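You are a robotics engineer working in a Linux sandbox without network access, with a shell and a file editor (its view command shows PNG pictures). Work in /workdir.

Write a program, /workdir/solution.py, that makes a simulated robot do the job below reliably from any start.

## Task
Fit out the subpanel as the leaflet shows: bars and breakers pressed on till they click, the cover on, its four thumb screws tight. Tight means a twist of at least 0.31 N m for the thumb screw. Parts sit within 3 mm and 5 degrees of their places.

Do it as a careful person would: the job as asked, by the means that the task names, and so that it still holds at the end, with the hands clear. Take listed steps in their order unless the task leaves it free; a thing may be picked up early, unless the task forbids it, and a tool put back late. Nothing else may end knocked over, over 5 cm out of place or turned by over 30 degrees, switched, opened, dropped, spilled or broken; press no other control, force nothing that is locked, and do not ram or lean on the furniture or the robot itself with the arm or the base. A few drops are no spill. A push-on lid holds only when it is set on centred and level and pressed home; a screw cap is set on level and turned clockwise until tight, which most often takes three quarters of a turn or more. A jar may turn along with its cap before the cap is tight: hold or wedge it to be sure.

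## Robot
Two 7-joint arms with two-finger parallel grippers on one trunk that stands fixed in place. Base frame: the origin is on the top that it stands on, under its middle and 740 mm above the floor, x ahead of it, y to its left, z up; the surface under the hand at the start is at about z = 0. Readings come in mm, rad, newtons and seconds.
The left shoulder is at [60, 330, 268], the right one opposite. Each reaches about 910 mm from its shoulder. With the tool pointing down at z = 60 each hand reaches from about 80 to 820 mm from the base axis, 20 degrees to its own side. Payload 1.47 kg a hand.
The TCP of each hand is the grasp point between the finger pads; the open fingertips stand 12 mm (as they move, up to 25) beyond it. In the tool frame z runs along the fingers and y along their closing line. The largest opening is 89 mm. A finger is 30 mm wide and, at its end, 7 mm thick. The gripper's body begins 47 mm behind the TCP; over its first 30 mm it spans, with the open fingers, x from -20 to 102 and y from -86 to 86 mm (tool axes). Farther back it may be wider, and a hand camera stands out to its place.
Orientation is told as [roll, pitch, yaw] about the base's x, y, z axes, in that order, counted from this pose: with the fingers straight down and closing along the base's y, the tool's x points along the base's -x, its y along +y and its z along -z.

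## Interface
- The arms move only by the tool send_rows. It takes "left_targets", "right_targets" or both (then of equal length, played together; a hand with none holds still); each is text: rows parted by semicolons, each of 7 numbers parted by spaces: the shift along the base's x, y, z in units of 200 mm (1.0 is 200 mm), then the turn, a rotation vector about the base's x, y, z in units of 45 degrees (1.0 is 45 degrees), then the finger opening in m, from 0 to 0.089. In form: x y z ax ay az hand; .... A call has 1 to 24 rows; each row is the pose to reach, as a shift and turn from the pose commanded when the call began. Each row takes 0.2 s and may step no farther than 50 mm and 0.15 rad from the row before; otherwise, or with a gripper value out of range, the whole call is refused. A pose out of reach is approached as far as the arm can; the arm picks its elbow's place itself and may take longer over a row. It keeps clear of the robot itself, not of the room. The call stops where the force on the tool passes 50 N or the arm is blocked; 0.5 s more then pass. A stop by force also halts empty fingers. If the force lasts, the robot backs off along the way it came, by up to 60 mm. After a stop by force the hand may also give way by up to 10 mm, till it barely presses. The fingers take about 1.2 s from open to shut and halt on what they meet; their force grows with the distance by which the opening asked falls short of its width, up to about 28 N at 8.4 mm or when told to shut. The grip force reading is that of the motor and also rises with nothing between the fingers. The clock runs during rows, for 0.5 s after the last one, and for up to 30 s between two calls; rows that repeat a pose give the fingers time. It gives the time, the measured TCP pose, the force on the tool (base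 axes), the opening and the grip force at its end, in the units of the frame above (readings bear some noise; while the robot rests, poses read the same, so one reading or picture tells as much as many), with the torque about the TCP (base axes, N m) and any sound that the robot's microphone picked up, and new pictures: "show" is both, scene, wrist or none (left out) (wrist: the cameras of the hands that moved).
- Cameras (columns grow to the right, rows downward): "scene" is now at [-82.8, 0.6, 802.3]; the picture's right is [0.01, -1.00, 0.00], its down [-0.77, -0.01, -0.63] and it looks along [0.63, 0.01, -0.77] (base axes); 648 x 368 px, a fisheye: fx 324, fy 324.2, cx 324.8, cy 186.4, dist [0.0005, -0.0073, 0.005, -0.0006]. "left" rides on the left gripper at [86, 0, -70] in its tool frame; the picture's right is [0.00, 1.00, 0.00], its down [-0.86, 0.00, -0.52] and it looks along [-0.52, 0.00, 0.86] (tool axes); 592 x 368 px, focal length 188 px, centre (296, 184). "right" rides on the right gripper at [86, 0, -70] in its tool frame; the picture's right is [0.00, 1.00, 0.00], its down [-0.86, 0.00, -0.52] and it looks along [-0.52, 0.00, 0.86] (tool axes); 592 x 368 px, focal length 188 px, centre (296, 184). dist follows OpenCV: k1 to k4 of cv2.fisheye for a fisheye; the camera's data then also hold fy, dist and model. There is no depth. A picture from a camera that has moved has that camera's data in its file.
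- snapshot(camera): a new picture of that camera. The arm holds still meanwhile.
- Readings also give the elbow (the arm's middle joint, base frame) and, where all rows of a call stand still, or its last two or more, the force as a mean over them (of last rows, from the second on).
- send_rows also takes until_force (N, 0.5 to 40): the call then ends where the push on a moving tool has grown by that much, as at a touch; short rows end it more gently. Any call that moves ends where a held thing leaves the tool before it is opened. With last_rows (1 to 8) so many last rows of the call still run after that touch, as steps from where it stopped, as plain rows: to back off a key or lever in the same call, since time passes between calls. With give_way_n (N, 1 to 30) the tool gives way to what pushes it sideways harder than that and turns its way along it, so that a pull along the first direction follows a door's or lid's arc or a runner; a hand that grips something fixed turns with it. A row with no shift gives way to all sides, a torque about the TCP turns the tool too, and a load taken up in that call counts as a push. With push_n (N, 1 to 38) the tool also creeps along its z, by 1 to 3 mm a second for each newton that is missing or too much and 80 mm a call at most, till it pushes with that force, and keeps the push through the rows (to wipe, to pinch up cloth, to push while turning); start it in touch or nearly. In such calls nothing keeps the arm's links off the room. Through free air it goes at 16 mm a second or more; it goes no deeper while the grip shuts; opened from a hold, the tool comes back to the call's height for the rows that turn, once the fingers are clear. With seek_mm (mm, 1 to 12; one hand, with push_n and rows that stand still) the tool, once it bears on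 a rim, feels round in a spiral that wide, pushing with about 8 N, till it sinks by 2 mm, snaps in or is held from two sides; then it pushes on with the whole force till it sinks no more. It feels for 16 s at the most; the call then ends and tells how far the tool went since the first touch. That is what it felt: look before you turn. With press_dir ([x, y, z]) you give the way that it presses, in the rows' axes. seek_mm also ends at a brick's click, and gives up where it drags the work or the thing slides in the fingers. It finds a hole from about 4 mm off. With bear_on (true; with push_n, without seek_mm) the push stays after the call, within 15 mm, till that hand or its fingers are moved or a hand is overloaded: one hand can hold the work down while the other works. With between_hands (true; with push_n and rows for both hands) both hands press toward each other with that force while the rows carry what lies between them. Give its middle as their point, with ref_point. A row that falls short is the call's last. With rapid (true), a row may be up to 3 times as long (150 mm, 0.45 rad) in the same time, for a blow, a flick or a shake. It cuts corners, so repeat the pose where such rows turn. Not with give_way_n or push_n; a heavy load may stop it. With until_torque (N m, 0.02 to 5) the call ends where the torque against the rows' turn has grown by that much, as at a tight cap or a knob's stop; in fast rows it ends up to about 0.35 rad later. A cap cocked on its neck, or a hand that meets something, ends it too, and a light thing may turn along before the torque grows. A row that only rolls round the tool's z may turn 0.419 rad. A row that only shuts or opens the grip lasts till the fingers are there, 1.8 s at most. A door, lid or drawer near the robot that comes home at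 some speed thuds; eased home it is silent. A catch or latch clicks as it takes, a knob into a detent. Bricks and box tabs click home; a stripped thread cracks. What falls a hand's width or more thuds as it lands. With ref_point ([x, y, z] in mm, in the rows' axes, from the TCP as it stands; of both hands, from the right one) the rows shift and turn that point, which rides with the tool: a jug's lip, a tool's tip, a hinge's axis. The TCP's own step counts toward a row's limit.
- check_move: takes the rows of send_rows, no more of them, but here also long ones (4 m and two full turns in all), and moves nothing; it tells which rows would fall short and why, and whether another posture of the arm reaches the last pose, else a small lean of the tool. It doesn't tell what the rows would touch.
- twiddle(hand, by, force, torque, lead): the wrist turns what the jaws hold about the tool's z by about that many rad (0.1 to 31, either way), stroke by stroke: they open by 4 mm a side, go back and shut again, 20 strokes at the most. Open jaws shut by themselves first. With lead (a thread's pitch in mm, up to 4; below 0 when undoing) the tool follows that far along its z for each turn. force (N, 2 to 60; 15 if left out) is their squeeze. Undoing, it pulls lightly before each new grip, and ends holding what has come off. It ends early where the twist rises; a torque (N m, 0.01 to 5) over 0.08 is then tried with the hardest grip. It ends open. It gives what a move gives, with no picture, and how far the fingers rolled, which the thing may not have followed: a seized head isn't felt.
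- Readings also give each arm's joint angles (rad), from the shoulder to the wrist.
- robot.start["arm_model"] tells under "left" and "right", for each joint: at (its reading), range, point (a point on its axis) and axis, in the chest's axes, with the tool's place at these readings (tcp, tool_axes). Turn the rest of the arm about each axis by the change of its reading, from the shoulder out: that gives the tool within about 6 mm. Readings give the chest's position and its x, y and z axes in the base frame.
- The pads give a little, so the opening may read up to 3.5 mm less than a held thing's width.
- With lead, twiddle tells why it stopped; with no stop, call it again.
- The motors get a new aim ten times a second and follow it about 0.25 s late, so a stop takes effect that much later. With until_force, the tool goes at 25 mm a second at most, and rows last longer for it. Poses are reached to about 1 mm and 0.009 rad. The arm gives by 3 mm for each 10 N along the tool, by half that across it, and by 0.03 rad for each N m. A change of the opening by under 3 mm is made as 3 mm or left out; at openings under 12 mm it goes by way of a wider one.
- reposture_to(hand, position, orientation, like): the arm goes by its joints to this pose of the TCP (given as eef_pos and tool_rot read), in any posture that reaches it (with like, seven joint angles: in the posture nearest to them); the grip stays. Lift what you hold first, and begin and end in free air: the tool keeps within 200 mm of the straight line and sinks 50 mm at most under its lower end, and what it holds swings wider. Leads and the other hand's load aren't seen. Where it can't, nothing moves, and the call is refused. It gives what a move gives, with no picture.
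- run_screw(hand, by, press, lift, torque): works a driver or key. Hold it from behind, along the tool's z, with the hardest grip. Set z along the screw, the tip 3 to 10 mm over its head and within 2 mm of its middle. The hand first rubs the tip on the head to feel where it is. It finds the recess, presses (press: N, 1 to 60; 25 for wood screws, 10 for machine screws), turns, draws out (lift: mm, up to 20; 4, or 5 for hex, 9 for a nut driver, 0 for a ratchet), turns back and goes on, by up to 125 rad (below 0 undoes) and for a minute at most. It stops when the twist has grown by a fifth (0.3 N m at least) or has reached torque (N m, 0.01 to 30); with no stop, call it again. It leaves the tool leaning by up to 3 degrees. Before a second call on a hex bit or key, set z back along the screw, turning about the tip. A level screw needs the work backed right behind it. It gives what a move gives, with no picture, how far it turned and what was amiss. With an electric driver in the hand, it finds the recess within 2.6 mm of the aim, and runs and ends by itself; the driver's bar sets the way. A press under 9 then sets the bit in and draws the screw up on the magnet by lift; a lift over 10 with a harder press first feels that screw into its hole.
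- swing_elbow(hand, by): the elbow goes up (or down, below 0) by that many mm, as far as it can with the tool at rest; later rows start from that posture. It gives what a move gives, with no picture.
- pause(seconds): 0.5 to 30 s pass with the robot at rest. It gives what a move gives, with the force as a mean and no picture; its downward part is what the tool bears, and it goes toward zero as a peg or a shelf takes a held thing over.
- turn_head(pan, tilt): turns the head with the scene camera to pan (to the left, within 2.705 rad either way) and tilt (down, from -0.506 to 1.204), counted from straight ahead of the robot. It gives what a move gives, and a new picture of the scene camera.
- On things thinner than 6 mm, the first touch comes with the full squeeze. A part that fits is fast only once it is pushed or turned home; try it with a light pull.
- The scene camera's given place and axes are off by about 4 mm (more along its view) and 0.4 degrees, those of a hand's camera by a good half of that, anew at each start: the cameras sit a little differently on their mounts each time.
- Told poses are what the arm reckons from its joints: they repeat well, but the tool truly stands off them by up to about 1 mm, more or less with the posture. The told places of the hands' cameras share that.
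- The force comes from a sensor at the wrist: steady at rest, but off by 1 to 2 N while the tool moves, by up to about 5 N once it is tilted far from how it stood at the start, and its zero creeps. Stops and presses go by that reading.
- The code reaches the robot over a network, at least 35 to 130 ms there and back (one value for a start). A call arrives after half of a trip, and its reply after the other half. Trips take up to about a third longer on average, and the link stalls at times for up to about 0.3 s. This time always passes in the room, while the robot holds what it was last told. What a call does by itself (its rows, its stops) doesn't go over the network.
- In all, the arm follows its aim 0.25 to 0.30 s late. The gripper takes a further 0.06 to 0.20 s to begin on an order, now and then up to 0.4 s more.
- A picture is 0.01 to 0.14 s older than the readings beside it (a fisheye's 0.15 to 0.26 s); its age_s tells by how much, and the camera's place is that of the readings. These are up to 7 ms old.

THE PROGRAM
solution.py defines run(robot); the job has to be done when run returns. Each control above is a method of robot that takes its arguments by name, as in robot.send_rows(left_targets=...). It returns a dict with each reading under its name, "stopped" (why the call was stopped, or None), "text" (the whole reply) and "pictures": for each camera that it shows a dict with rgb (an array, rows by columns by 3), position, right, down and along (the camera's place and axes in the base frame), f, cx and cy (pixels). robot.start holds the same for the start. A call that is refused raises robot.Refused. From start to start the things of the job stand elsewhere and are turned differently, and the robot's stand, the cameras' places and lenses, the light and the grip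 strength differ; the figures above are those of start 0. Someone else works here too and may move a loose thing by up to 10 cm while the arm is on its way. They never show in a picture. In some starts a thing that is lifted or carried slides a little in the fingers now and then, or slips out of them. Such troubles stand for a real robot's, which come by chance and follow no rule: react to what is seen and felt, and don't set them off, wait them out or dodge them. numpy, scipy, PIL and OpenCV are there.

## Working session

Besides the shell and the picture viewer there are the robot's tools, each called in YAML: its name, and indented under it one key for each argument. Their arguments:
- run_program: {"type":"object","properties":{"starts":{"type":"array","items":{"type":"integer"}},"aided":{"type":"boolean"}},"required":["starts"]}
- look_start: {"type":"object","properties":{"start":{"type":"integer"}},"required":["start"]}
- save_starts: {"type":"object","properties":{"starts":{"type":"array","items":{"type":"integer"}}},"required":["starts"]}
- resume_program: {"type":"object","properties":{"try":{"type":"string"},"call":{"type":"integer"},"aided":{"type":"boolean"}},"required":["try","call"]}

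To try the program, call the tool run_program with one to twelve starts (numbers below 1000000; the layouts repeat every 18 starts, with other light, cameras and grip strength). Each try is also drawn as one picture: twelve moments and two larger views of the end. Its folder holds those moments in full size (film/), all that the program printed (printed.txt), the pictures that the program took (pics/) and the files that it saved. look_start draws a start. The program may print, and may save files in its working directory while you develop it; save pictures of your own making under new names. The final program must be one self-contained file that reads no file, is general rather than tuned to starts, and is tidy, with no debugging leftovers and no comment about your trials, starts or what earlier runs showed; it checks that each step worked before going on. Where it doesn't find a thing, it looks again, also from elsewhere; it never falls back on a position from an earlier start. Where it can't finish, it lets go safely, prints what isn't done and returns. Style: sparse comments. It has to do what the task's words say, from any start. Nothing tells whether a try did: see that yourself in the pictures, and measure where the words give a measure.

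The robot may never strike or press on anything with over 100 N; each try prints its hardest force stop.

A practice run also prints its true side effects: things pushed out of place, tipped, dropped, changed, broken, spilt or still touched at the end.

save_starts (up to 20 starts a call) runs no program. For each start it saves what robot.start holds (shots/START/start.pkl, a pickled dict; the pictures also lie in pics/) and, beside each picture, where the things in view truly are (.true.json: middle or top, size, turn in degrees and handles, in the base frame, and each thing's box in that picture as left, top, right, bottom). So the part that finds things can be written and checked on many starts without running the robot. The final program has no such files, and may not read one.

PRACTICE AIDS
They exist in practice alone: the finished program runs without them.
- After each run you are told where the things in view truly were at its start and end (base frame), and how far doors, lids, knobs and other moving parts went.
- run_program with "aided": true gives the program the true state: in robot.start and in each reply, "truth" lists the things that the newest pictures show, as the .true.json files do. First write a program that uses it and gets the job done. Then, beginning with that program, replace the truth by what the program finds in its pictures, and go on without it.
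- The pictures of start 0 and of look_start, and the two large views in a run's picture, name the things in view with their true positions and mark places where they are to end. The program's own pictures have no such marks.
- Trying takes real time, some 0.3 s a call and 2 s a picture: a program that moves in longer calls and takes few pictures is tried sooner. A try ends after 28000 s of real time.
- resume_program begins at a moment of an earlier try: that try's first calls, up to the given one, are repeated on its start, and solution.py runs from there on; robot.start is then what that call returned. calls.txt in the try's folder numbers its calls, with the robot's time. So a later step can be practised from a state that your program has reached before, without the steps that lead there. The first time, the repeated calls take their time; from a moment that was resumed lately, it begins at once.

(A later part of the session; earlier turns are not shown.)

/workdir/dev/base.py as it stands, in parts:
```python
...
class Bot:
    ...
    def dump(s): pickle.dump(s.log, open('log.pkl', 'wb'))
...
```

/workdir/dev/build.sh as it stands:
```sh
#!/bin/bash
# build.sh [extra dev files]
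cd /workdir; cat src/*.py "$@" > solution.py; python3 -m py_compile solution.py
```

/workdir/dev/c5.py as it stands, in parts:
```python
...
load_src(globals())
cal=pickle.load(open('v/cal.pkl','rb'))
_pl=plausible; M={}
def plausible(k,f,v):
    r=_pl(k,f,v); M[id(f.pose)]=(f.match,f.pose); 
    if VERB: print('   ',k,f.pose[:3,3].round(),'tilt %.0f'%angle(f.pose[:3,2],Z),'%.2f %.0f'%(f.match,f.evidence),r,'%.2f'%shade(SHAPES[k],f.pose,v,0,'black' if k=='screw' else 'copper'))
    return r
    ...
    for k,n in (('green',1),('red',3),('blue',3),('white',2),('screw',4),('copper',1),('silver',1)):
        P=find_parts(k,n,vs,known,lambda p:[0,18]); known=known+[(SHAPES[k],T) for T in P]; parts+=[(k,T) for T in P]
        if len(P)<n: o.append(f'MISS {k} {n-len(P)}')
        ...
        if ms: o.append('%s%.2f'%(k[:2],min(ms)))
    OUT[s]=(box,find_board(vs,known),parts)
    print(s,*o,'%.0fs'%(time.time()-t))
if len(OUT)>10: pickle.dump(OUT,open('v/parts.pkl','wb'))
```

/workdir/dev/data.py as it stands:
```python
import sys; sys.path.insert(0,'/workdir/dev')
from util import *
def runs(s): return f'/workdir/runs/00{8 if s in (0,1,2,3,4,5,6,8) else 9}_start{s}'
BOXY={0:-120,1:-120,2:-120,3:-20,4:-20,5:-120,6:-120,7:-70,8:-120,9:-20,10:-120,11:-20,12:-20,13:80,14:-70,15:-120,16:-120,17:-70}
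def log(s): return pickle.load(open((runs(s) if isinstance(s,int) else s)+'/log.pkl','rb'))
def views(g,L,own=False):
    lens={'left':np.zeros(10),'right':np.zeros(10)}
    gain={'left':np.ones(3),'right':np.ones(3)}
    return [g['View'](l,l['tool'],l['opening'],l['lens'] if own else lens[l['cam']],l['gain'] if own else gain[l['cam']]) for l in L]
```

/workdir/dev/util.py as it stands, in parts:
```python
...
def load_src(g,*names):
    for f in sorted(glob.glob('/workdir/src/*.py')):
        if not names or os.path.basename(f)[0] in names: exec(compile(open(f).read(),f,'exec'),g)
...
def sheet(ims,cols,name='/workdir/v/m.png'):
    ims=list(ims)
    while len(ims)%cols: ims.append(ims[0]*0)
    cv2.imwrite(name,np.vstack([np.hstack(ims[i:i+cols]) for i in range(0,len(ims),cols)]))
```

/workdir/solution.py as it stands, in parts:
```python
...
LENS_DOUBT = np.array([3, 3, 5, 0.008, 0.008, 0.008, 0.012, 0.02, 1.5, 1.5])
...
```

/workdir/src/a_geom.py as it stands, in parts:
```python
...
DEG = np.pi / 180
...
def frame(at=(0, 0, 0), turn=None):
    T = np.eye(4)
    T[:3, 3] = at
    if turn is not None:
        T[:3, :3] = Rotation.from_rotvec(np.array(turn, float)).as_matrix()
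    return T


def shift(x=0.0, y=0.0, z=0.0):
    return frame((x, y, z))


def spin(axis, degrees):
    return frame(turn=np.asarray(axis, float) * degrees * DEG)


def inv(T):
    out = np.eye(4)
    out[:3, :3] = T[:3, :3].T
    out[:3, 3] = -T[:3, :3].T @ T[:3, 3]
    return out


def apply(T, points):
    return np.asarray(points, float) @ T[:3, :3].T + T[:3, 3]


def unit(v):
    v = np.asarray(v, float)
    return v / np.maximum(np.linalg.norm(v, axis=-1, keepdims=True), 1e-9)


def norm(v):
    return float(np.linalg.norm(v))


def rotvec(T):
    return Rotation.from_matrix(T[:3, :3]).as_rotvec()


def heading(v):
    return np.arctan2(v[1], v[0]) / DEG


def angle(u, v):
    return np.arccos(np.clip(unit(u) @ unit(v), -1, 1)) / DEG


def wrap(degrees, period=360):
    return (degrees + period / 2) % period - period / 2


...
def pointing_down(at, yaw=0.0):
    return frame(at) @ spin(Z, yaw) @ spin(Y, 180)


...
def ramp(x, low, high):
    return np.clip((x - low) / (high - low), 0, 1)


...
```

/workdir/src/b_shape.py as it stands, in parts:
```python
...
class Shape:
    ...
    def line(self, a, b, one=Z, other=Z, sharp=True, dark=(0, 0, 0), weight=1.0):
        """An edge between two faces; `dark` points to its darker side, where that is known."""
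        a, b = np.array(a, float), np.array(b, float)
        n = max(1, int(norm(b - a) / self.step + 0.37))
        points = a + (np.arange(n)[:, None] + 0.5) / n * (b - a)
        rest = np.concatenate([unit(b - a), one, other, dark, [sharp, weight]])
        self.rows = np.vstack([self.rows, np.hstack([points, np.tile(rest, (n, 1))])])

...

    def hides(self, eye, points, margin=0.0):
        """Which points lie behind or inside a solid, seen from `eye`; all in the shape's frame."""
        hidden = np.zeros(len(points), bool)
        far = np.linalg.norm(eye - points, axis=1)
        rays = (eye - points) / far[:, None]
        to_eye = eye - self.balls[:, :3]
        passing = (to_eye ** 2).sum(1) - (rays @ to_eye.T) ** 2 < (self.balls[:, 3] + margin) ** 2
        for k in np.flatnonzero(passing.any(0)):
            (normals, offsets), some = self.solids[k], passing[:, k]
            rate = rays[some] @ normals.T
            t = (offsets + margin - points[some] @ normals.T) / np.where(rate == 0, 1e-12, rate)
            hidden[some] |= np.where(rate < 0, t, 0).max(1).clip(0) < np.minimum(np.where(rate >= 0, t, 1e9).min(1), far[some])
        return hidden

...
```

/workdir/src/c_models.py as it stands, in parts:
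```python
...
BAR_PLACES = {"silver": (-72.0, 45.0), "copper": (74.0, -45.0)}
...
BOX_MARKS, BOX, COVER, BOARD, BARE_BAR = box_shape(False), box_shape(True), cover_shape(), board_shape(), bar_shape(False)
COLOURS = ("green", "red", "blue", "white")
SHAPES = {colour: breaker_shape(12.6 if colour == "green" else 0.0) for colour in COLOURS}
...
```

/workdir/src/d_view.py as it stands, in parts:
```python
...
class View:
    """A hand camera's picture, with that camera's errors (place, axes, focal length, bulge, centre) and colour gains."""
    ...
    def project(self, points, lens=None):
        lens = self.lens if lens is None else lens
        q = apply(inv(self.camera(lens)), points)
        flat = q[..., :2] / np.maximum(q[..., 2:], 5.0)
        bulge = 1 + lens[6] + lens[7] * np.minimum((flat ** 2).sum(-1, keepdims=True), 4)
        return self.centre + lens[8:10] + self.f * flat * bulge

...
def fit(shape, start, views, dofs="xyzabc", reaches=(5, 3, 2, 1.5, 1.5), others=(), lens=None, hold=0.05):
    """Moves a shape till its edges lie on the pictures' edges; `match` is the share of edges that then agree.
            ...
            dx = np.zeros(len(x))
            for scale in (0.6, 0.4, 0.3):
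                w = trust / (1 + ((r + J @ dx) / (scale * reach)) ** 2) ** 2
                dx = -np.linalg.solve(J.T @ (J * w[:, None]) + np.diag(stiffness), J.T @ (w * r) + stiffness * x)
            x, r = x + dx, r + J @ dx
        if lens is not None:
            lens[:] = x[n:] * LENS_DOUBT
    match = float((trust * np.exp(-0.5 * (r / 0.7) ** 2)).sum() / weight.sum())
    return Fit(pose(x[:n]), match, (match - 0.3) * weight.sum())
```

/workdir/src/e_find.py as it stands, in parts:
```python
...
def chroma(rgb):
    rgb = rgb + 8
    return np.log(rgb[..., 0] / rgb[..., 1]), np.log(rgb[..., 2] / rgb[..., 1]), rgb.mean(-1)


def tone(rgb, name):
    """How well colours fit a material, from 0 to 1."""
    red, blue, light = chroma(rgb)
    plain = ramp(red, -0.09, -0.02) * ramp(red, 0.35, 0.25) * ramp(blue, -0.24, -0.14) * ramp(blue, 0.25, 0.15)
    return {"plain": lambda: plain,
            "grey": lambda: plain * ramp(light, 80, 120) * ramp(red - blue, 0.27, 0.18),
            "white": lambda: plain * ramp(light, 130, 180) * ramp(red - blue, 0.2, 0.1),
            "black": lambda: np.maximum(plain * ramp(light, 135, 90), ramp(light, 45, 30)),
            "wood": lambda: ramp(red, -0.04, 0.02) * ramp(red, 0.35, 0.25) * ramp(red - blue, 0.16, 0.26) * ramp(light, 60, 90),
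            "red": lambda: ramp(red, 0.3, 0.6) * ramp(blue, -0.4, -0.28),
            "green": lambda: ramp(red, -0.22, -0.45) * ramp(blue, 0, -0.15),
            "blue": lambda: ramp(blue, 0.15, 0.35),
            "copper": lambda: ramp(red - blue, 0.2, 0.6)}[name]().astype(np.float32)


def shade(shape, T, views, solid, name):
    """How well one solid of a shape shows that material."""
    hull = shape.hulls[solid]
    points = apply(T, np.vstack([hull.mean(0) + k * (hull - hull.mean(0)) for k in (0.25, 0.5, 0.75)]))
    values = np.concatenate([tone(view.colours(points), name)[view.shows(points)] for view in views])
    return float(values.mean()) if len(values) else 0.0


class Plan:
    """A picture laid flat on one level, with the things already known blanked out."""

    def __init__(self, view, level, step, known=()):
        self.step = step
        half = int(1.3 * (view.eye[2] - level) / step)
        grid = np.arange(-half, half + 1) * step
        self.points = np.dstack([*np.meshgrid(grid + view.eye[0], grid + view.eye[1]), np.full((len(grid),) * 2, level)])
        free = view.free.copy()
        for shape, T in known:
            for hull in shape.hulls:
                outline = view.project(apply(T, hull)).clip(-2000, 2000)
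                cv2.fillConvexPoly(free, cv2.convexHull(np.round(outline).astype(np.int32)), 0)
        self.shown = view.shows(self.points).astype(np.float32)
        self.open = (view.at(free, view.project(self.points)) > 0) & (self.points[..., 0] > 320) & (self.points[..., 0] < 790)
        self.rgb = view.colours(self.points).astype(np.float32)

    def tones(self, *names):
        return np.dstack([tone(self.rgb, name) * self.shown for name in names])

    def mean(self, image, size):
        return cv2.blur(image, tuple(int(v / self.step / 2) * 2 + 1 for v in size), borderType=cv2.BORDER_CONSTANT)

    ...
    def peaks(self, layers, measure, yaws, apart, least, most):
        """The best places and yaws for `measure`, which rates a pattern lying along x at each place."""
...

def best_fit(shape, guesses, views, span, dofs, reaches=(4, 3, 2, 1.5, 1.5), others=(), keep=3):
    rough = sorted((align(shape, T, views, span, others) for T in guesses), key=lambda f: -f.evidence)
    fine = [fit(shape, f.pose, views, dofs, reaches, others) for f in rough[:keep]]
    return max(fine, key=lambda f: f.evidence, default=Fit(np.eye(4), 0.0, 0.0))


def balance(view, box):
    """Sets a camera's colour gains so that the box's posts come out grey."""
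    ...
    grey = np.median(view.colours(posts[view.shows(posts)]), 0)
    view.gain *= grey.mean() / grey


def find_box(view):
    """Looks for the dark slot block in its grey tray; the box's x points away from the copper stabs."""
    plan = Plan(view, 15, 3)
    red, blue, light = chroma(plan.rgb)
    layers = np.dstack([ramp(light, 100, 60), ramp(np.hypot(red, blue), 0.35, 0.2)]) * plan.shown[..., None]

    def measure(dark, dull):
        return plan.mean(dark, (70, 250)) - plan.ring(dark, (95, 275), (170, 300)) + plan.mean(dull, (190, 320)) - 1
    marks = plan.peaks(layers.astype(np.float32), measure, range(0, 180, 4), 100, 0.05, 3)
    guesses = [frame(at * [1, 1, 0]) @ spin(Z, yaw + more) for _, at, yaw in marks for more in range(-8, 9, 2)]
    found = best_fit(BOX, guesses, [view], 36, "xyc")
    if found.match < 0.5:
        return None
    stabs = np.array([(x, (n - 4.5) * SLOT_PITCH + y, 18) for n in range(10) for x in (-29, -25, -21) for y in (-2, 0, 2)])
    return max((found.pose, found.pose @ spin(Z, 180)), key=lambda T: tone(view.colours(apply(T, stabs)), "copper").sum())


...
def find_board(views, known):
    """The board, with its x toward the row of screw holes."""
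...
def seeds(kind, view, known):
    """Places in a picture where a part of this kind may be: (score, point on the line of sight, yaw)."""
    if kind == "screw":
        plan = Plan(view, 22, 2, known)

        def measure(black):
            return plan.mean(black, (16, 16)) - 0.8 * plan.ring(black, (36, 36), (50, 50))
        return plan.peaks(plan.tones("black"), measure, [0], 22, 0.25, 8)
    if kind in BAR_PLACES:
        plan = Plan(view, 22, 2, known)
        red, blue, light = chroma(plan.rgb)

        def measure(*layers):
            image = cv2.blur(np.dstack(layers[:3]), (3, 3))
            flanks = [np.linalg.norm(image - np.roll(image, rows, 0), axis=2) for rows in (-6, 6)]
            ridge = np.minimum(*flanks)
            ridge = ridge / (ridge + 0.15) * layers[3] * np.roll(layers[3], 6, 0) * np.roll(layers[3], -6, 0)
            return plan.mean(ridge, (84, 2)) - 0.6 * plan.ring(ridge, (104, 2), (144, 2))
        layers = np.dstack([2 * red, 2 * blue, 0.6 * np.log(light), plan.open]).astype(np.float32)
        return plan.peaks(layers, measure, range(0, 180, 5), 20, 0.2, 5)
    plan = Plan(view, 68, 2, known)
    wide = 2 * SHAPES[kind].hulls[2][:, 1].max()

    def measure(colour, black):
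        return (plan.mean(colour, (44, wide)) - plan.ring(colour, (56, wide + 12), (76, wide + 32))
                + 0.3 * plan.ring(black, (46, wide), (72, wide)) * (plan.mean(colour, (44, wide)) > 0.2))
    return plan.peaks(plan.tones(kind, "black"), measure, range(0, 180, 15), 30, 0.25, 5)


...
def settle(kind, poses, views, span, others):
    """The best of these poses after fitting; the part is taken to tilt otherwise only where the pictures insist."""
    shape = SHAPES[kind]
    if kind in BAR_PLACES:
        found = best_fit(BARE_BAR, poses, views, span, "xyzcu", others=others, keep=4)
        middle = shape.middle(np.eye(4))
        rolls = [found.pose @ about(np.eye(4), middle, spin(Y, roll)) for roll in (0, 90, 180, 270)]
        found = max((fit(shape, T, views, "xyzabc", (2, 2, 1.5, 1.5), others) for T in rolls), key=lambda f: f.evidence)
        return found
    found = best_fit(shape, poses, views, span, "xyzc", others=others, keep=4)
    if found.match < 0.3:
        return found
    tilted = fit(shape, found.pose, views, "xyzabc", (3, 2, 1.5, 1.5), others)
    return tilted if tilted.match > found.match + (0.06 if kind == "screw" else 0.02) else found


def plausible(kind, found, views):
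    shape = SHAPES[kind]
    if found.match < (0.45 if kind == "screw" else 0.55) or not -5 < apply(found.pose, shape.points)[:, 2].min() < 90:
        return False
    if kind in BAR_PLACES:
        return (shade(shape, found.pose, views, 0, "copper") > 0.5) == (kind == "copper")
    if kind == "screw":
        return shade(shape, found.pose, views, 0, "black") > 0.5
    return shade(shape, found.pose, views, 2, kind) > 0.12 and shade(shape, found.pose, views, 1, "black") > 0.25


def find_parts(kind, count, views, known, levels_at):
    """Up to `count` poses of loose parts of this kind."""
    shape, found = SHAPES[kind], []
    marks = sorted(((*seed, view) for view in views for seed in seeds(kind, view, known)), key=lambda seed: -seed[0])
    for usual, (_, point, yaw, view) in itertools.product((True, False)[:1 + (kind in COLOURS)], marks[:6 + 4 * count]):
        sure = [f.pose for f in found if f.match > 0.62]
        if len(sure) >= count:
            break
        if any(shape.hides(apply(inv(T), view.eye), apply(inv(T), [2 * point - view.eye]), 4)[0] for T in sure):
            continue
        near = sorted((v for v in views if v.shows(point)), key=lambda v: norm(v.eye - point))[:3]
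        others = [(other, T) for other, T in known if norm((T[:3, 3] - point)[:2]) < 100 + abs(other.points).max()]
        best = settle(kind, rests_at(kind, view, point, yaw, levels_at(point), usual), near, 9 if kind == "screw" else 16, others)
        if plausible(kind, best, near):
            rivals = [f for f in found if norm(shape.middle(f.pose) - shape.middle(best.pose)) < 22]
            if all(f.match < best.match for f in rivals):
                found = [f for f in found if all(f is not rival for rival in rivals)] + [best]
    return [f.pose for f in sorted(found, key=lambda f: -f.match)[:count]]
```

```bash
cd /workdir; cat > dev/c6.py <<'E'
import sys,time; sys.path.insert(0,'/workdir/dev')
from data import *
load_src(globals())
cal=pickle.load(open('v/cal.pkl','rb')); PP=pickle.load(open('v/parts.pkl','rb'))
ims=[]
for s in eval(sys.argv[1]):
    L=log(s); V=views(globals(),L); V[1].lens[:],box=cal[s]; balance(V[2],box)
    known=[(BOX,box)]+[(SHAPES[k],T) for k,T in PP[s][2] if k not in BAR_PLACES]
    for v in V[7:10]:
        im=v.rgb[...,::-1].copy()
        for sc,p,yaw in seeds('silver',v,known):
            d=spin(Z,yaw)[:3,0]*46; a,b=v.project(np.array([p-d,p+d])).astype(int); cv2.line(im,a,b,(255,0,255),1); cv2.putText(im,'%.2f'%sc,a,0,.45,(0,255,255),1)
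        ims.append(im[:290])
sheet(ims,3)
E
python3 dev/c6.py "[1,8,12,14,17]"
```

```text
(no output)
```

View /workdir/v/m.png

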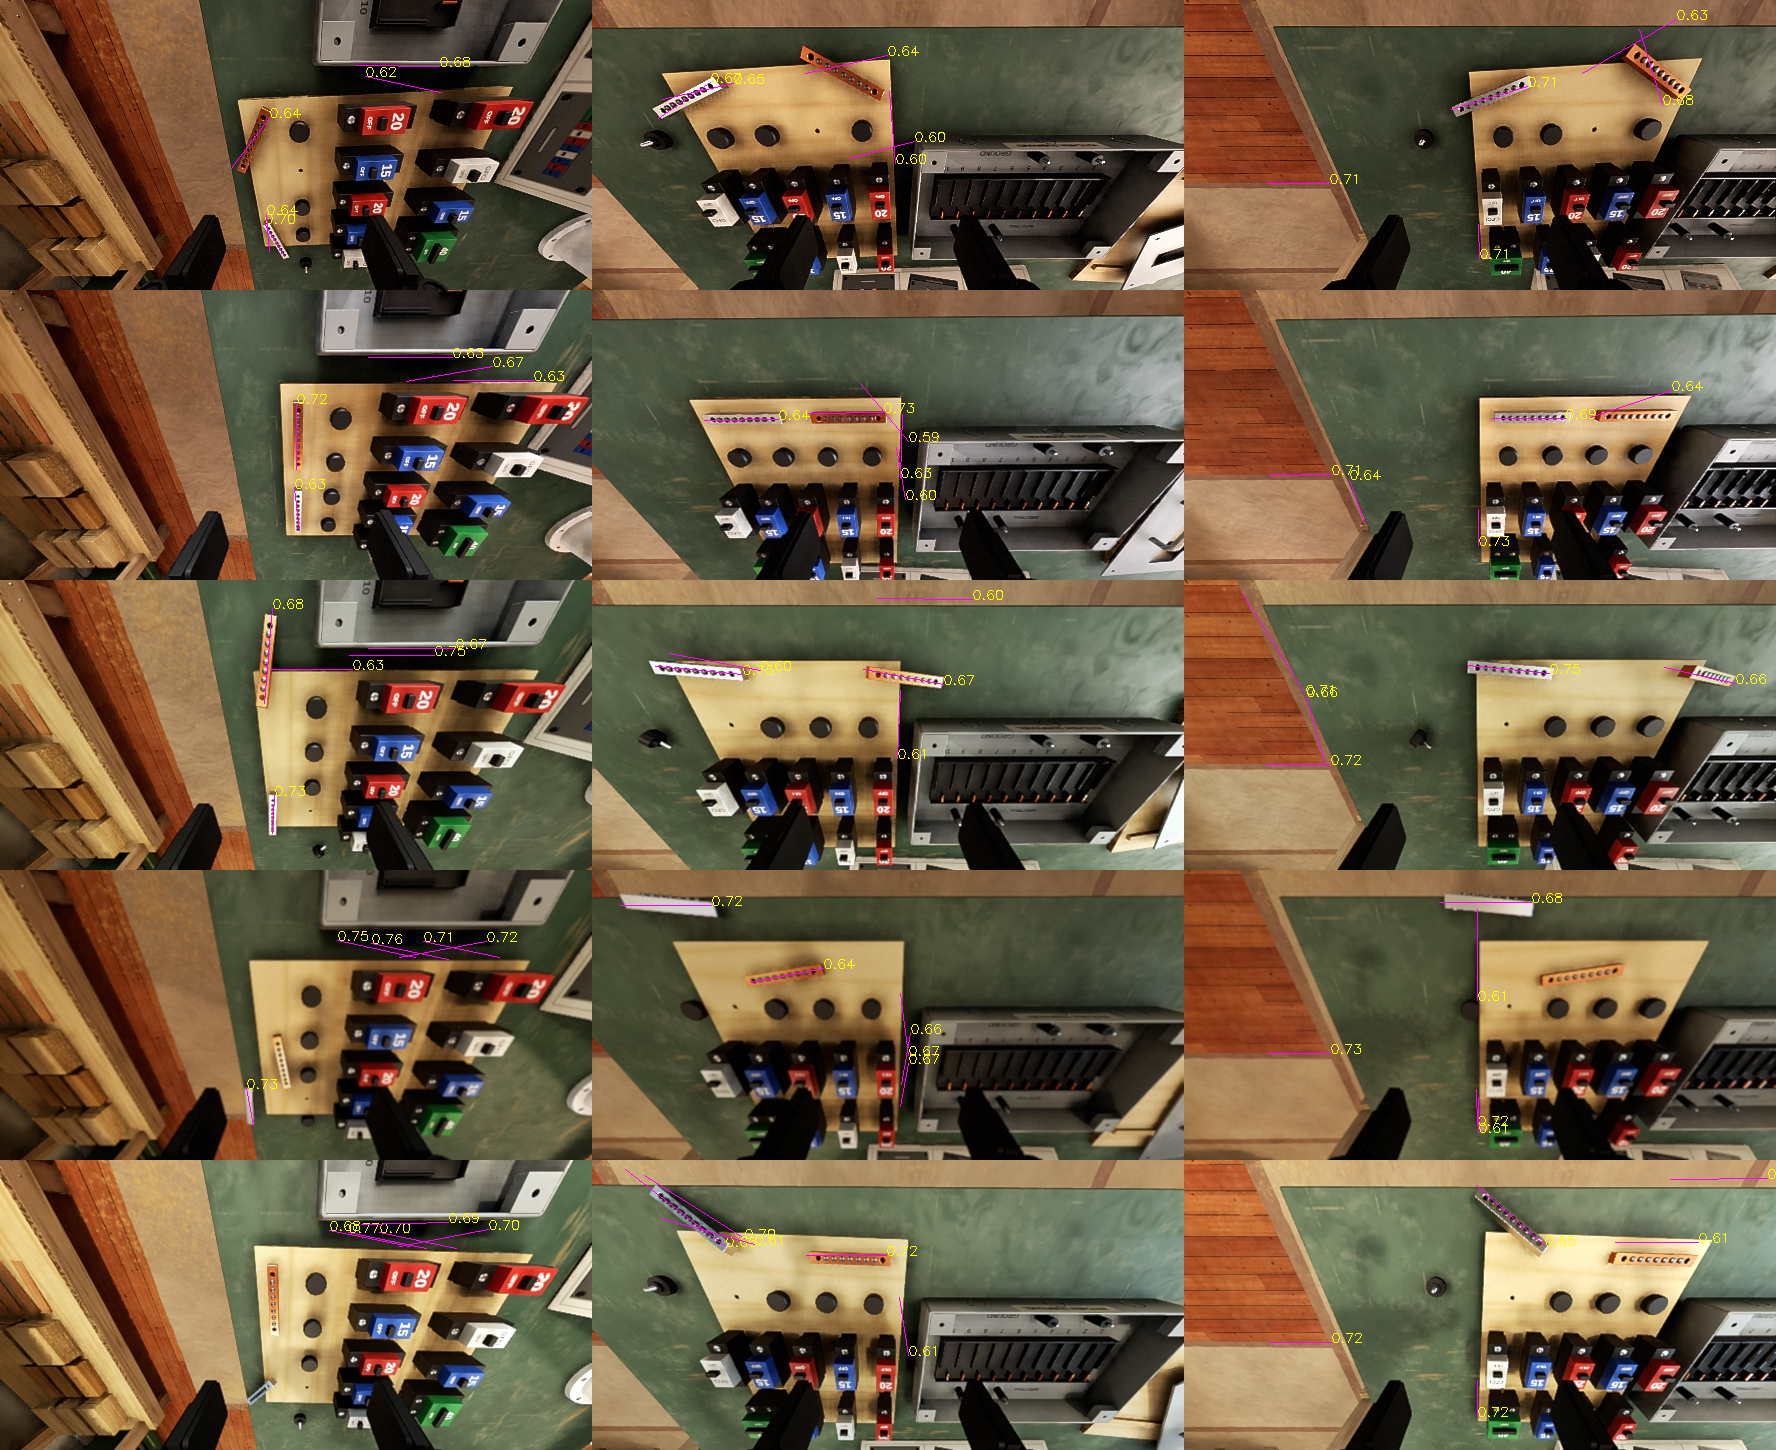

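```bash
cd /workdir; python3 - <<'E'
s=open('src/e_find.py').read()
a=s.index("        red, blue, light = chroma(plan.rgb)\n\n        def measure(*layers)"); b=s.index("    plan = Plan(view, 68")
s=s[:a]+'''        vivid = 2 * plan.rgb - plan.rgb.mean(2, keepdims=True)
        metal = (1 - plan.tones("mat", "wood").max(2)) * ramp(plan.rgb.mean(2), 35, 60)

        def measure(*layers):
            image, metal, free = np.dstack(layers[:3]), layers[3], cv2.erode(layers[4], np.ones((3, 3)))
            gx, gy = (np.linalg.norm(cv2.Sobel(image, -1, *order), axis=2) for order in ((1, 0), (0, 1)))
            side = cv2.dilate(plan.mean(ramp(gy - 1.5 * gx, 15, 120) * free, (80, 2)), np.ones((3, 1)))
            end = cv2.dilate(plan.mean(ramp(gx - gy, 15, 120) * free, (2, 10)), np.ones((1, 9)))
            sides = np.minimum(np.roll(side, 4, 0), np.roll(side, -4, 0))
            ends = np.roll(end, 22, 1) + np.roll(end, -22, 1)
            return sides * (0.3 + 0.35 * ends) * (0.2 + 0.8 * plan.mean(metal * free, (84, 10)))
        layers = np.dstack([vivid, metal, plan.open]).astype(np.float32)
        return plan.peaks(layers, measure, range(0, 180, 4), 25, 0.08, 4)
'''+s[b:]
s=s.replace('''            "red": lambda''','''            "mat": lambda: ramp(red, 0.0, -0.06) * ramp(blue, 0.0, -0.08),
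            "red": lambda''')
a=s.index("def plausible"); b=s.index("    if kind in BAR_PLACES:\n        return (shade")
s=s[:a]+'''def plausible(kind, found, views, others):
    shape = SHAPES[kind]
    points = apply(found.pose, shape.points)
    core = apply(found.pose, shape.hulls[0].mean(0) + 0.6 * (shape.hulls[0] - shape.hulls[0].mean(0)))
    if found.match < (0.42 if kind == "screw" else 0.5) or not -5 < points[:, 2].min() < 90:
        return False
    if any(other.holds(apply(inv(T), core), -1).mean() > 0.2 for other, T in others):
        return False
'''+s[b:]
s=s.replace("plausible(kind, best, near)","plausible(kind, best, near, others)")
s=s.replace('''        return (shade(shape, found.pose, views, 0, "copper") > 0.5) == (kind == "copper")''','''        copper, wood, mat = (shade(shape, found.pose, views, 0, name) for name in ("copper", "wood", "mat"))
        return wood + mat < 0.65 and (copper > 0.35) == (kind == "copper")''')
s=s.replace("if f.match > 0.62]","if f.match > 0.58]")
open('src/e_find.py','w').write(s)
s=open('src/b_shape.py').read()
s=s.replace('''    def hides(''','''    def holds(self, points, margin=0.0):
        return np.any([(points @ normals.T < offsets + margin).all(1) for normals, offsets in self.solids], 0)

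    def hides(''')
open('src/b_shape.py','w').write(s)
s=open('dev/c5.py').read()
s=s.replace("def plausible(k,f,v):\n    r=_pl(k,f,v)","def plausible(k,f,v,o):\n    r=_pl(k,f,v,o)")
s=s.replace("        P=find_parts(","        if k=='screw': board=find_board(vs,known); known=known+[(BOARD,board)]\n        P=find_parts(").replace("find_board(vs,known),parts","board,parts")
s=s.replace("'%.2f'%shade(SHAPES[k],f.pose,v,0,'black' if k=='screw' else 'copper')","['%.2f'%shade(SHAPES[k],f.pose,v,0,t) for t in (['black'] if k=='screw' else ['copper','wood','mat'])]")
open('dev/c5.py','w').write(s)
s=open('src/e_find.py').read()
s=s.replace("            for hull in shape.hulls:\n","            for hull in [] if shape is BOARD else [shape.points] if shape is BOX and not in_box else shape.hulls:\n").replace("def __init__(self, view, level, step, known=()):","def __init__(self, view, level, step, known=(), in_box=False):")
open('src/e_find.py','w').write(s)
E
(timeout 500 python3 -u dev/c5.py "[0,1,2,3,4,5,6,7,8]" > /tmp/a.txt 2>&1 &  timeout 500 python3 -u dev/c5.py "[9,10,11,12,13,14,15,17]" > /tmp/b.txt 2>&1; wait); cat /tmp/a.txt /tmp/b.txt | cut -c1-250
```

```text
0 gr0.77 re0.74 bl0.77 wh0.76 sc0.50 co0.80 silver[679. 319.  25.] e2 tilt20/27 0.62 si0.62 14s
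1 gr0.71 re0.71 bl0.72 wh0.74 sc0.75 co0.85 si0.81 12s
2 gr0.65 re0.63 bl0.66 wh0.68 screw[601. 314.  23.] e7 tilt56/0 0.72 sc0.46 copper[695.  90.  19.] e1 tilt27/32 0.67 co0.67 silver[700. 361.   6.] e0 tilt94/90 0.70 si0.70 15s
3 gr0.73 re0.69 bl0.74 wh0.77 sc0.75 co0.88 si0.86 12s
4 gr0.75 re0.74 bl0.77 wh0.80 sc0.53 co0.83 si0.91 14s
5 gr0.79 re0.78 bl0.80 wh0.80 screw[389. 115.  14.] e44 tilt0/0 0.62 sc0.62 co0.84 si0.86 13s
6 gr0.67 re0.59 bl0.64 wh0.64 sc0.78 co0.82 si0.82 11s
7 gr0.73 re0.72 bl0.70 wh0.70 screw[692. 114.  17.] e6 tilt56/0 0.60 sc0.60 co0.71 si0.72 12s
8 gr0.67 re0.70 bl0.71 wh0.72 sc0.80 co0.80 si0.87 11s
9 gr0.75 re0.70 bl0.64 wh0.66 screw[605. 398.  21.] e3 tilt0/0 0.78 sc0.59 copper[656. 243.  23.] e3 tilt178/0 0.77 co0.77 si0.69 12s
10 gr0.60 re0.61 bl0.63 wh0.60 screw[596. 175.  24.] e8 tilt56/0 0.74 sc0.57 co0.77 si0.77 15s
11 gr0.70 re0.67 bl0.75 wh0.73 MISS screw 1 sc0.60 co0.82 si0.78 14s
12 gr0.65 re0.64 bl0.70 wh0.68 sc0.66 co0.75 si0.78 12s
13 gr0.73 re0.70 bl0.75 wh0.74 sc0.80 co0.87 si0.90 11s
14 gr0.56 re0.58 bl0.59 white[401. 209.  49.] e3 tilt2/0 0.63 wh0.63 screw[597. 229.  23.] e7 tilt56/0 0.70 sc0.66 copper[642. 264.  23.] e1 tilt5/0 0.72 co0.72 silver[708. 374.  10.] e4 tilt85/90 0.75 si0.75 29s
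15 gr0.68 re0.71 bl0.73 wh0.76 sc0.65 co0.87 si0.64 11s
17 gr0.65 re0.61 bl0.64 wh0.68 sc0.66 co0.73 MISS silver 1 12s
```

```bash
cd /workdir; python3 - <<'E'
s=open('src/e_find.py').read()
s=s.replace('''def best_fit(shape, guesses, views, span, dofs, reaches=(4, 3, 2, 1.5, 1.5), others=(), keep=3):''','''def best_fit(shape, guesses, views, span, dofs, reaches=(4, 3, 2, 1.5, 1.5), others=(), keep=3, hold=0.05):''')
s=s.replace("fit(shape, f.pose, views, dofs, reaches, others) for f in rough","fit(shape, f.pose, views, dofs, reaches, others, hold=hold) for f in rough")
s=s.replace('''span, "xyzc", others=others, keep=4)
    if found''','''span, "xyzc", others=others, keep=5, hold=(0.05, 0.05, 6 if kind == "screw" else 1, 0.05))
    if found''')
open('src/e_find.py','w').write(s)
s=open('src/d_view.py').read()
s=s.replace("(match - 0.3) * weight.sum()","(match - 0.4) * weight.sum()")
open('src/d_view.py','w').write(s)
s=open('dev/c6.py').read()
s=s.replace("if k not in BAR_PLACES]","if k in COLOURS]").replace("seeds('silver'","seeds(sys.argv[2]").replace("*46;","*(46 if sys.argv[2]!='screw' else 5);")
open('dev/c6.py','w').write(s)
E
python3 dev/c6.py "[5,11,2]" screw; python3 dev/c5.py [17] v | tail -12|cut -c1-150
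```

```text
    copper [649. 185.  18.] tilt 1 0.73 176 True ['0.82', '0.44', '0.00']
    silver [693. 345.  24.] tilt 92 0.48 39 False ['0.05', '0.21', '0.02']
    silver [547. 624.  43.] tilt 132 0.46 9 False ['0.99', '0.15', '0.00']
    silver [692. 343.  17.] tilt 97 0.51 44 True ['0.10', '0.21', '0.08']
    silver [686. 640.  23.] tilt 87 0.58 18 False ['1.00', '0.00', '0.00']
    silver [608. 625.  37.] tilt 143 0.46 9 False ['0.99', '0.11', '0.00']
    silver [642. 660.  16.] tilt 89 0.59 36 False ['1.00', '0.00', '0.00']
    silver [696. 350.  19.] tilt 100 0.49 39 False ['0.04', '0.15', '0.04']
    silver [690. 353.  15.] tilt 25 0.42 11 False ['0.02', '0.13', '0.06']
    silver [688. 349.  20.] tilt 161 0.53 56 False ['0.10', '0.24', '0.09']
    silver [400. 264.  25.] tilt 90 0.51 15 False ['0.64', '0.16', '0.00']
17 gr0.65 re0.61 bl0.64 wh0.68 sc0.65 co0.73 silver[688. 346.  16.] e6 tilt97/27 0.51 si0.51 12s
```

View /workdir/v/m.png

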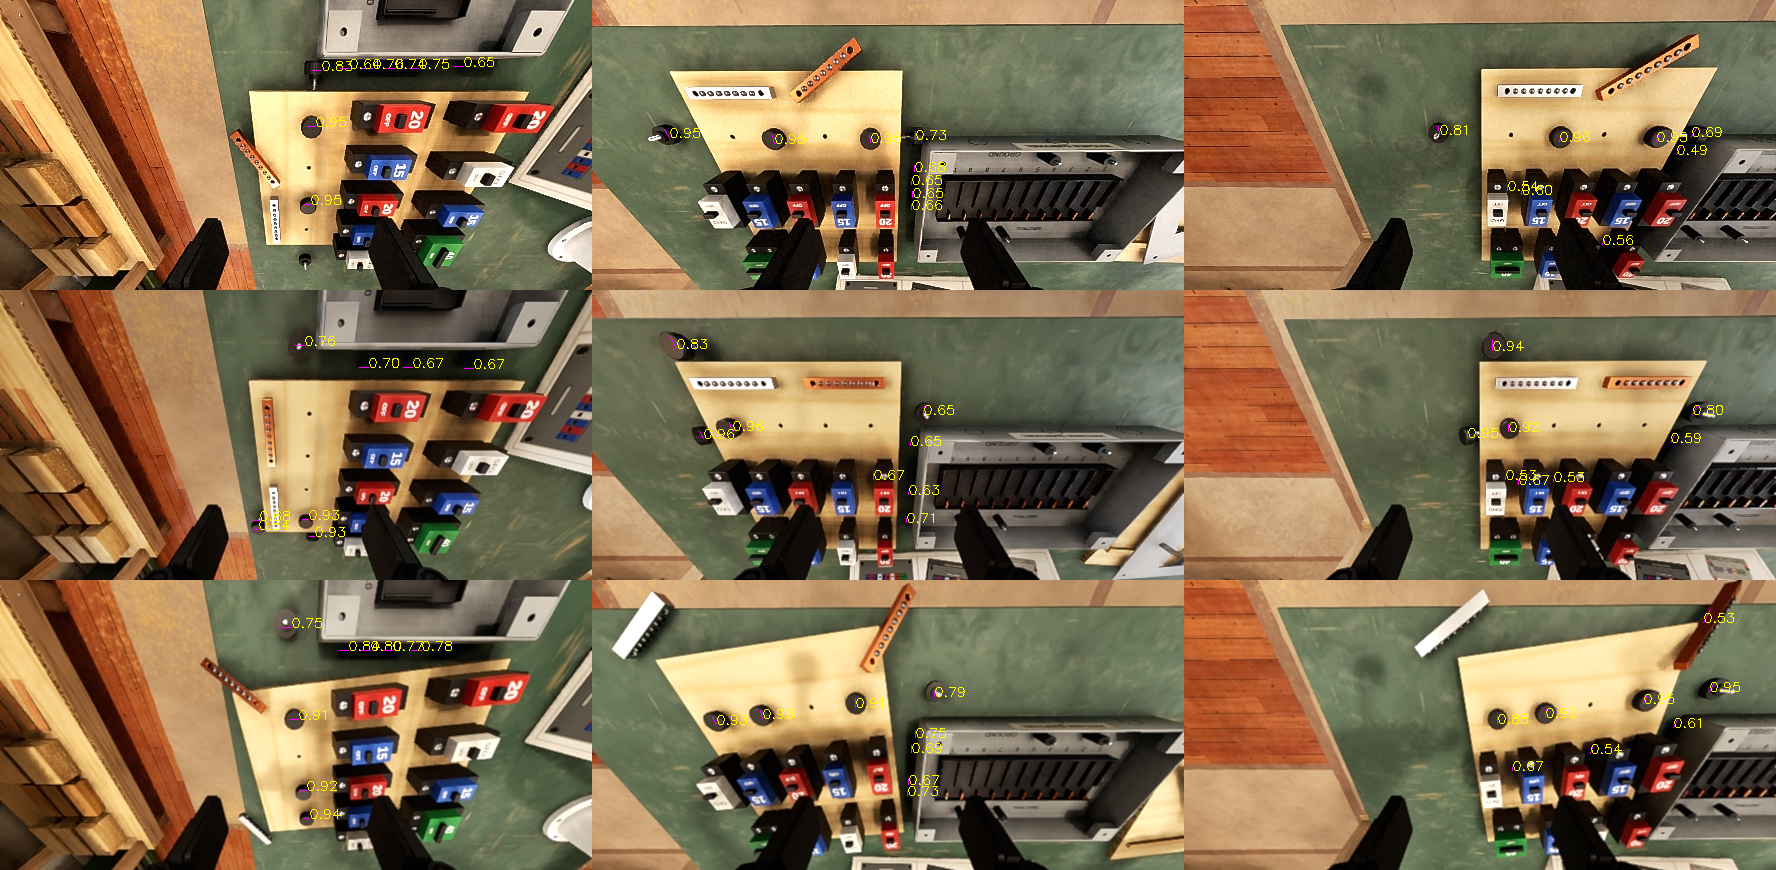

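```bash
cd /workdir; python3 - <<'E'
import pickle,numpy as np
np.set_printoptions(precision=3,suppress=True,linewidth=170)
for s,h in ((0,'right'),(0,'left'),(7,'right')):
    m=pickle.load(open(f'shots/{s}/start.pkl','rb'))['arm_model'][h]
    P,A=np.array(m['point']),np.array(m['axis']); S,E,W,F=P[1],P[3],P[5],P[6]; n=np.linalg.norm
    ang=lambda a,b:np.degrees(np.arccos(a@b/n(a)/n(b)))
    print(np.array(m['at']),np.array(m['range'])[[1,3,5,6]].ravel())
    print(n(E-S),n(W-E),'upper kink',ang(E-S,A[2]),'fore kink',ang(W-E,A[4]),'offset',n(np.cross(F-W,A[6])),'len',(np.array(m['tcp'])-W)@A[6], 'j6',ang(A[4],-A[6]),np.degrees(m['at'][5]),'j4',ang(A[2],A[4]),np.degrees(m['at'][3]))
E
```

```text
[ 0.109  0.072  0.39   1.904 -0.032  1.169 -2.628] [-2.025  2.059 -0.052  3.159 -1.658  3.107 -3.054  3.054]
297.73343782652296 351.21799498317284 upper kink 10.141317225718106 fore kink 12.747863163983226 offset 75.95776474809867 len 246.81328000000002 j6 112.99465523015184 66.99996568921307 j4 109.07703957022918 109.08027799480126
[ 1.043 -0.69  -0.41   2.213 -0.257  1.577 -2.424] [-2.025  2.059 -0.052  3.159 -1.658  3.107 -3.054  3.054]
297.7104129855051 351.17233660981896 upper kink 169.8366686491603 fore kink 167.25926696299788 offset 75.9872346934668 len -246.78858000000002 j6 89.65332540188069 90.33997443166228 j4 126.80147537902128 126.80014372481223
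[-1.833 -0.448  1.664  1.963  0.484  1.179  2.782] [-2.025  2.059 -0.052  3.159 -1.658  3.107 -3.054  3.054]
297.69302981427023 351.1629536269451 upper kink 10.155805794698956 fore kink 12.748051986302608 offset 76.01568707826037 len 246.82072999999997 j6 112.44274368411625 67.55974545505589 j4 112.46615737495276 112.4698963107952
```

```bash
cd /workdir; cat > src/f_hand.py <<'E'


# ---------------------------------------------------------------- hands

UPPER_ARM, FOREARM, FOREARM_KINK, WRIST_OFFSET, TOOL_LENGTH = 297.7, 351.2, 12.75 * DEG, 76.0, 246.8


class Trouble(Exception):
    """A step did not go as planned."""


def lean_and_yaw(T):
    """The tool's lean from straight down, as a rotation vector, and its yaw."""
    lean = unit(np.cross(-Z, T[:3, 2])) * angle(-Z, T[:3, 2]) * DEG
    return lean, heading(-(frame(turn=-lean) @ T)[:3, 0])


def dot(a, b):
    return (a * b).sum(-1)


class Hand:
    def __init__(self, robot, name, shared):
        self.robot, self.name, self.shared = robot, name, shared
        self.side = 1 if name == "left" else -1
        self.shoulder = np.array([60.0, 330.0 * self.side, 268.0])
        self.lens, self.gain = np.zeros(len(LENS_DOUBT)), np.ones(3)
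        self.asked = 89.0
        self.heard = ""

    def call(self, control, **arguments):
        try:
            reply = getattr(self.robot, control)(**arguments)
        except self.robot.Refused as why:
            raise Trouble(f"{control} was refused: {why}")
        self.shared.update(reply)
        self.heard += "".join(line for line in reply["text"].splitlines() if line.startswith("heard"))
        return reply

    @property
    def pose(self):
        turn = Rotation.from_euler("xyz", self.shared[self.name + "_tool_rot"]).as_rotvec()
        return frame(self.shared[self.name + "_eef_pos"], turn) @ spin(Y, 180)

    @property
    def at(self):
        return self.pose[:3, 3]

    @property
    def opening(self):
        return self.shared[self.name + "_opening"]

    @property
    def force(self):
        return np.array(self.shared[self.name + "_ft_force"], float)

    @property
    def torque(self):
        return np.array(self.shared[self.name + "_torque"], float)

    def posture(self, poses):
        """For tool poses, with the elbow up: the wrist's place, and its roll, bend and twist in degrees."""
        x, z = poses[..., :3, 0], poses[..., :3, 2]
        wrist = foot = poses[..., :3, 3] - TOOL_LENGTH * z
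        for _ in range(6):
            way = wrist - self.shoulder
            far, out = np.linalg.norm(way, axis=-1), unit(way * [1, 1, 0])
            sag = np.arccos(np.clip((far ** 2 + FOREARM ** 2 - UPPER_ARM ** 2) / (2 * far * FOREARM), -1, 1))
            rise = (np.arcsin(way[..., 2] / far) - sag - FOREARM_KINK)[..., None]
            forearm = out * np.cos(rise) + Z * np.sin(rise)
            offset = unit(forearm - z * dot(forearm, z)[..., None])
            wrist = foot - WRIST_OFFSET * offset
        roll = np.arccos(dot(unit(np.cross(forearm, z)), np.cross(Z, out)).clip(-1, 1))
        twist = np.arctan2(dot(np.cross(x, offset), z), dot(x, offset))
        return wrist, roll / DEG, np.arccos(dot(forearm, z).clip(-1, 1)) / DEG, self.side * twist / DEG

    def strain(self, poses):
        """Above 1 where the arm or the wrist would be near a limit."""
        wrist, roll, bend, twist = self.posture(poses)
        far = np.linalg.norm(wrist - self.shoulder, axis=-1)
        return np.max([far / 628, 270 / far, roll / 105, abs(bend - 82) / 60, abs(twist) / 155], 0)

    def path(self, start, end, step=40.0, turn=0.14):
        """Poses from `start` to `end`, turning the way round that the wrist allows."""
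        (lean0, yaw0), (lean1, yaw1) = lean_and_yaw(start), lean_and_yaw(end)
        way = end[:3, 3] - start[:3, 3]
        now = self.shared[self.name + "_joint angles"][6] / DEG
        paths = []
        for yaw in wrap(yaw1 - yaw0) + np.array([0, -360, 360]):
            swing = abs(yaw) * DEG + 1.1 * norm(lean1 - lean0)
            n = int(max(1, np.ceil(norm(way) / step), np.ceil(swing / turn)))
            poses = np.array([frame(start[:3, 3] + s * way, lean0 + s * (lean1 - lean0)) @ pointing_down((0, 0, 0), yaw0 + s * yaw)
                              for s in np.arange(n + 1) / n])
            twist = np.unwrap(self.posture(poses)[3], period=360)
            if abs(twist[-1] - twist[0] + now + wrap(twist[0] - now)) <= 180:
                paths.append(poses)
        if not paths:
            raise Trouble(f"the {self.name} wrist cannot turn that way")
        return paths[0]

    def rows(self, steps, opening=None, **options):
        """Sends (shift, rotation vector) pairs; tells why the call was stopped, if it was."""
        self.asked = self.asked if opening is None else float(np.clip(opening, 0, 89))
        text = ";".join(" ".join(f"{v:.6f}" for v in (*np.array(d) / 200, *np.array(w) / (45 * DEG), self.asked / 1000))
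                        for d, w in steps)
        return self.call("send_rows", **{self.name + "_targets": text}, **options)["stopped"]

    def follow(self, path, opening=None, **options):
        for first in range(0, len(path) - 1, 20):
            base = path[first]
            steps = [(P[:3, 3] - base[:3, 3], rotvec(P @ inv(base))) for P in path[first + 1:first + 21]]
            stopped = self.rows(steps, opening, **options)
            if stopped:
                return stopped
        return None

    def go(self, T, opening=None, within=None, step=40.0):
        """A move through free air; `within` (mm) asks for corrections till the hand is that near."""
        stopped = self.follow(self.path(self.pose, T, step), opening)
        for _ in range(4):
            way, turn = T[:3, 3] - self.at, rotvec(T @ inv(self.pose))
            if stopped or (norm(way) < (within or 3) and norm(turn) < (0.011 if within else 0.03)):
                break
            if norm(way) > 3 or norm(turn) > 0.03:
                stopped = self.follow(self.path(self.pose, T, 20))
            else:
                stopped = self.rows([(0.6 * way, turn * (0.6 if norm(turn) > 0.008 else 0))])
        if stopped:
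            raise Trouble(f"the {self.name} hand was stopped: {stopped}")
        if norm(self.at - T[:3, 3]) > 4 or norm(rotvec(self.pose @ inv(T))) > 0.04:
            raise Trouble(f"the {self.name} hand does not get to {np.round(T[:3, 3])}")

    def unwind(self):
        """Takes the arm to its waiting place, with the elbow up and the wrist in the middle of its range."""
        if self.at[2] < 320:
            self.slide((0, 0, 330 - self.at[2]), 40)
        self.call("reposture_to", hand=self.name, position=[450, 330 * self.side, 330], orientation=[0, 0, np.pi],
                  like=[0, -0.1, 0, 1.85, 0, 1.4, 0])

    def slide(self, way, step=25.0, opening=None, **options):
        """A straight shift from the commanded pose."""
        n = int(np.clip(np.ceil(norm(way) / step), 1, 24))
        return self.rows([(np.array(way, float) * (i + 1) / n, (0, 0, 0)) for i in range(n)], opening, **options)

    def grip(self, opening):
        self.rows([((0, 0, 0), (0, 0, 0))], opening)

    def rest(self, seconds=0.5):
        self.call("pause", seconds=seconds)

    def look(self):
        picture = self.call("snapshot", camera=self.name)["pictures"][self.name]
        return View(picture, self.pose, self.opening, self.lens, self.gain)
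E
cat > dev/dbg.py <<'E'


import pickle as _pk, time as _time
_LOG = []
_TAG = ['']
def _look2(self):
    picture = self.call("snapshot", camera=self.name)["pictures"][self.name]
    v = View(picture, self.pose, self.opening, self.lens, self.gain)
    v.n = len(_LOG)
    import sys
    who = '<'.join(sys._getframe(k).f_code.co_name for k in (1, 2))
    _LOG.append(dict(picture, tool=self.pose, opening=self.opening, cam=self.name, lens=self.lens.copy(), gain=self.gain.copy(), tag=_TAG[0] or who, truth=self.shared.get('truth'), clock=self.shared['clock'], joints=self.shared[self.name + '_joint angles'], elbow=self.shared[self.name + '_elbow']))
    return v
Hand.look = _look2
def _dump(): _pk.dump(_LOG, open('log.pkl', 'wb'))
np.set_printoptions(precision=2, suppress=True, linewidth=200)
def say(h, tag=''):
    extra = [l for l in h.shared['text'].splitlines() if not l.startswith(('clock', 'left_', 'right_', 'chest', 'head', 'truth', 'pictures', 'left joints', 'right joints', 'stops so'))]
    lean, yaw = lean_and_yaw(h.pose)
    print('%.0f' % h.shared['clock'], tag, h.name[0], h.at, (lean[:2] / DEG).round(1), 'yaw %.1f' % yaw, 'F', h.force, 'T', h.torque, 'op', h.opening, [e[:(38 if e.startswith('stopped in row') else 300)] for e in extra])
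E
cat > dev/t4.py <<'E'

def run(robot):
    try: run2(robot)
    finally: _dump()
def run2(robot):
    sh = dict(robot.start); L, R = Hand(robot, 'left', sh), Hand(robot, 'right', sh)
    for h in (R, L): h.unwind()
    L.go(pointing_down((520, 60, 340), 270) @ spin(Y, -55)); print(np.array(sh['left_joint angles']) / DEG, L.posture(L.pose))
    for yaw, op in ((-90, 89), (-90, 44), (-90, 12), (-180, 12)):
        R.go(pointing_down((520, -140 - 60 * (yaw == -180), 230), yaw), op); R.grip(op); L.look()
    R.go(pointing_down((520, -300, 150), -180)); L.look()
    R.unwind(); L.unwind()
    for yaw, lean, p in ((90, 65, (560, 420, 70)), (270, 65, (560, 480, 120)), (90, -25, (560, 420, 70)), (40, 65, (480, 420, 70)), (130, 65, (600, 420, 70)), (180, 45, (600, 420, 110))):
        G = pointing_down(p, yaw) @ spin(Y, lean)
        print(yaw, lean, G[:3, 2], 'pred', *[np.round(a) for a in L.posture(G)], L.strain(G))
        G = shift(z=100) @ G
        base = L.pose
        text = ";".join(" ".join(f"{v:.6f}" for v in (*(P[:3, 3] - base[:3, 3]) / 200, *rotvec(P @ inv(base)) / (45 * DEG), .03)) for P in L.path(base, G)[1::2][:24])
        print(robot.check_move(left_targets=text)['text'][:400])
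        try:
            L.go(G, 30); L.go(shift(z=-100) @ G); print('   got', (np.array(sh['left_joint angles']) / DEG).round(), sh['left_elbow']); L.slide((0, 0, 100))
        except Trouble as e: print(e); L.unwind()
    print(robot.check_move(left_targets="3 0 0 0 0 0 0.03")['text'][:600])
E
dev/build.sh dev/dbg.py dev/t4.py
```

```text
(no output)
```

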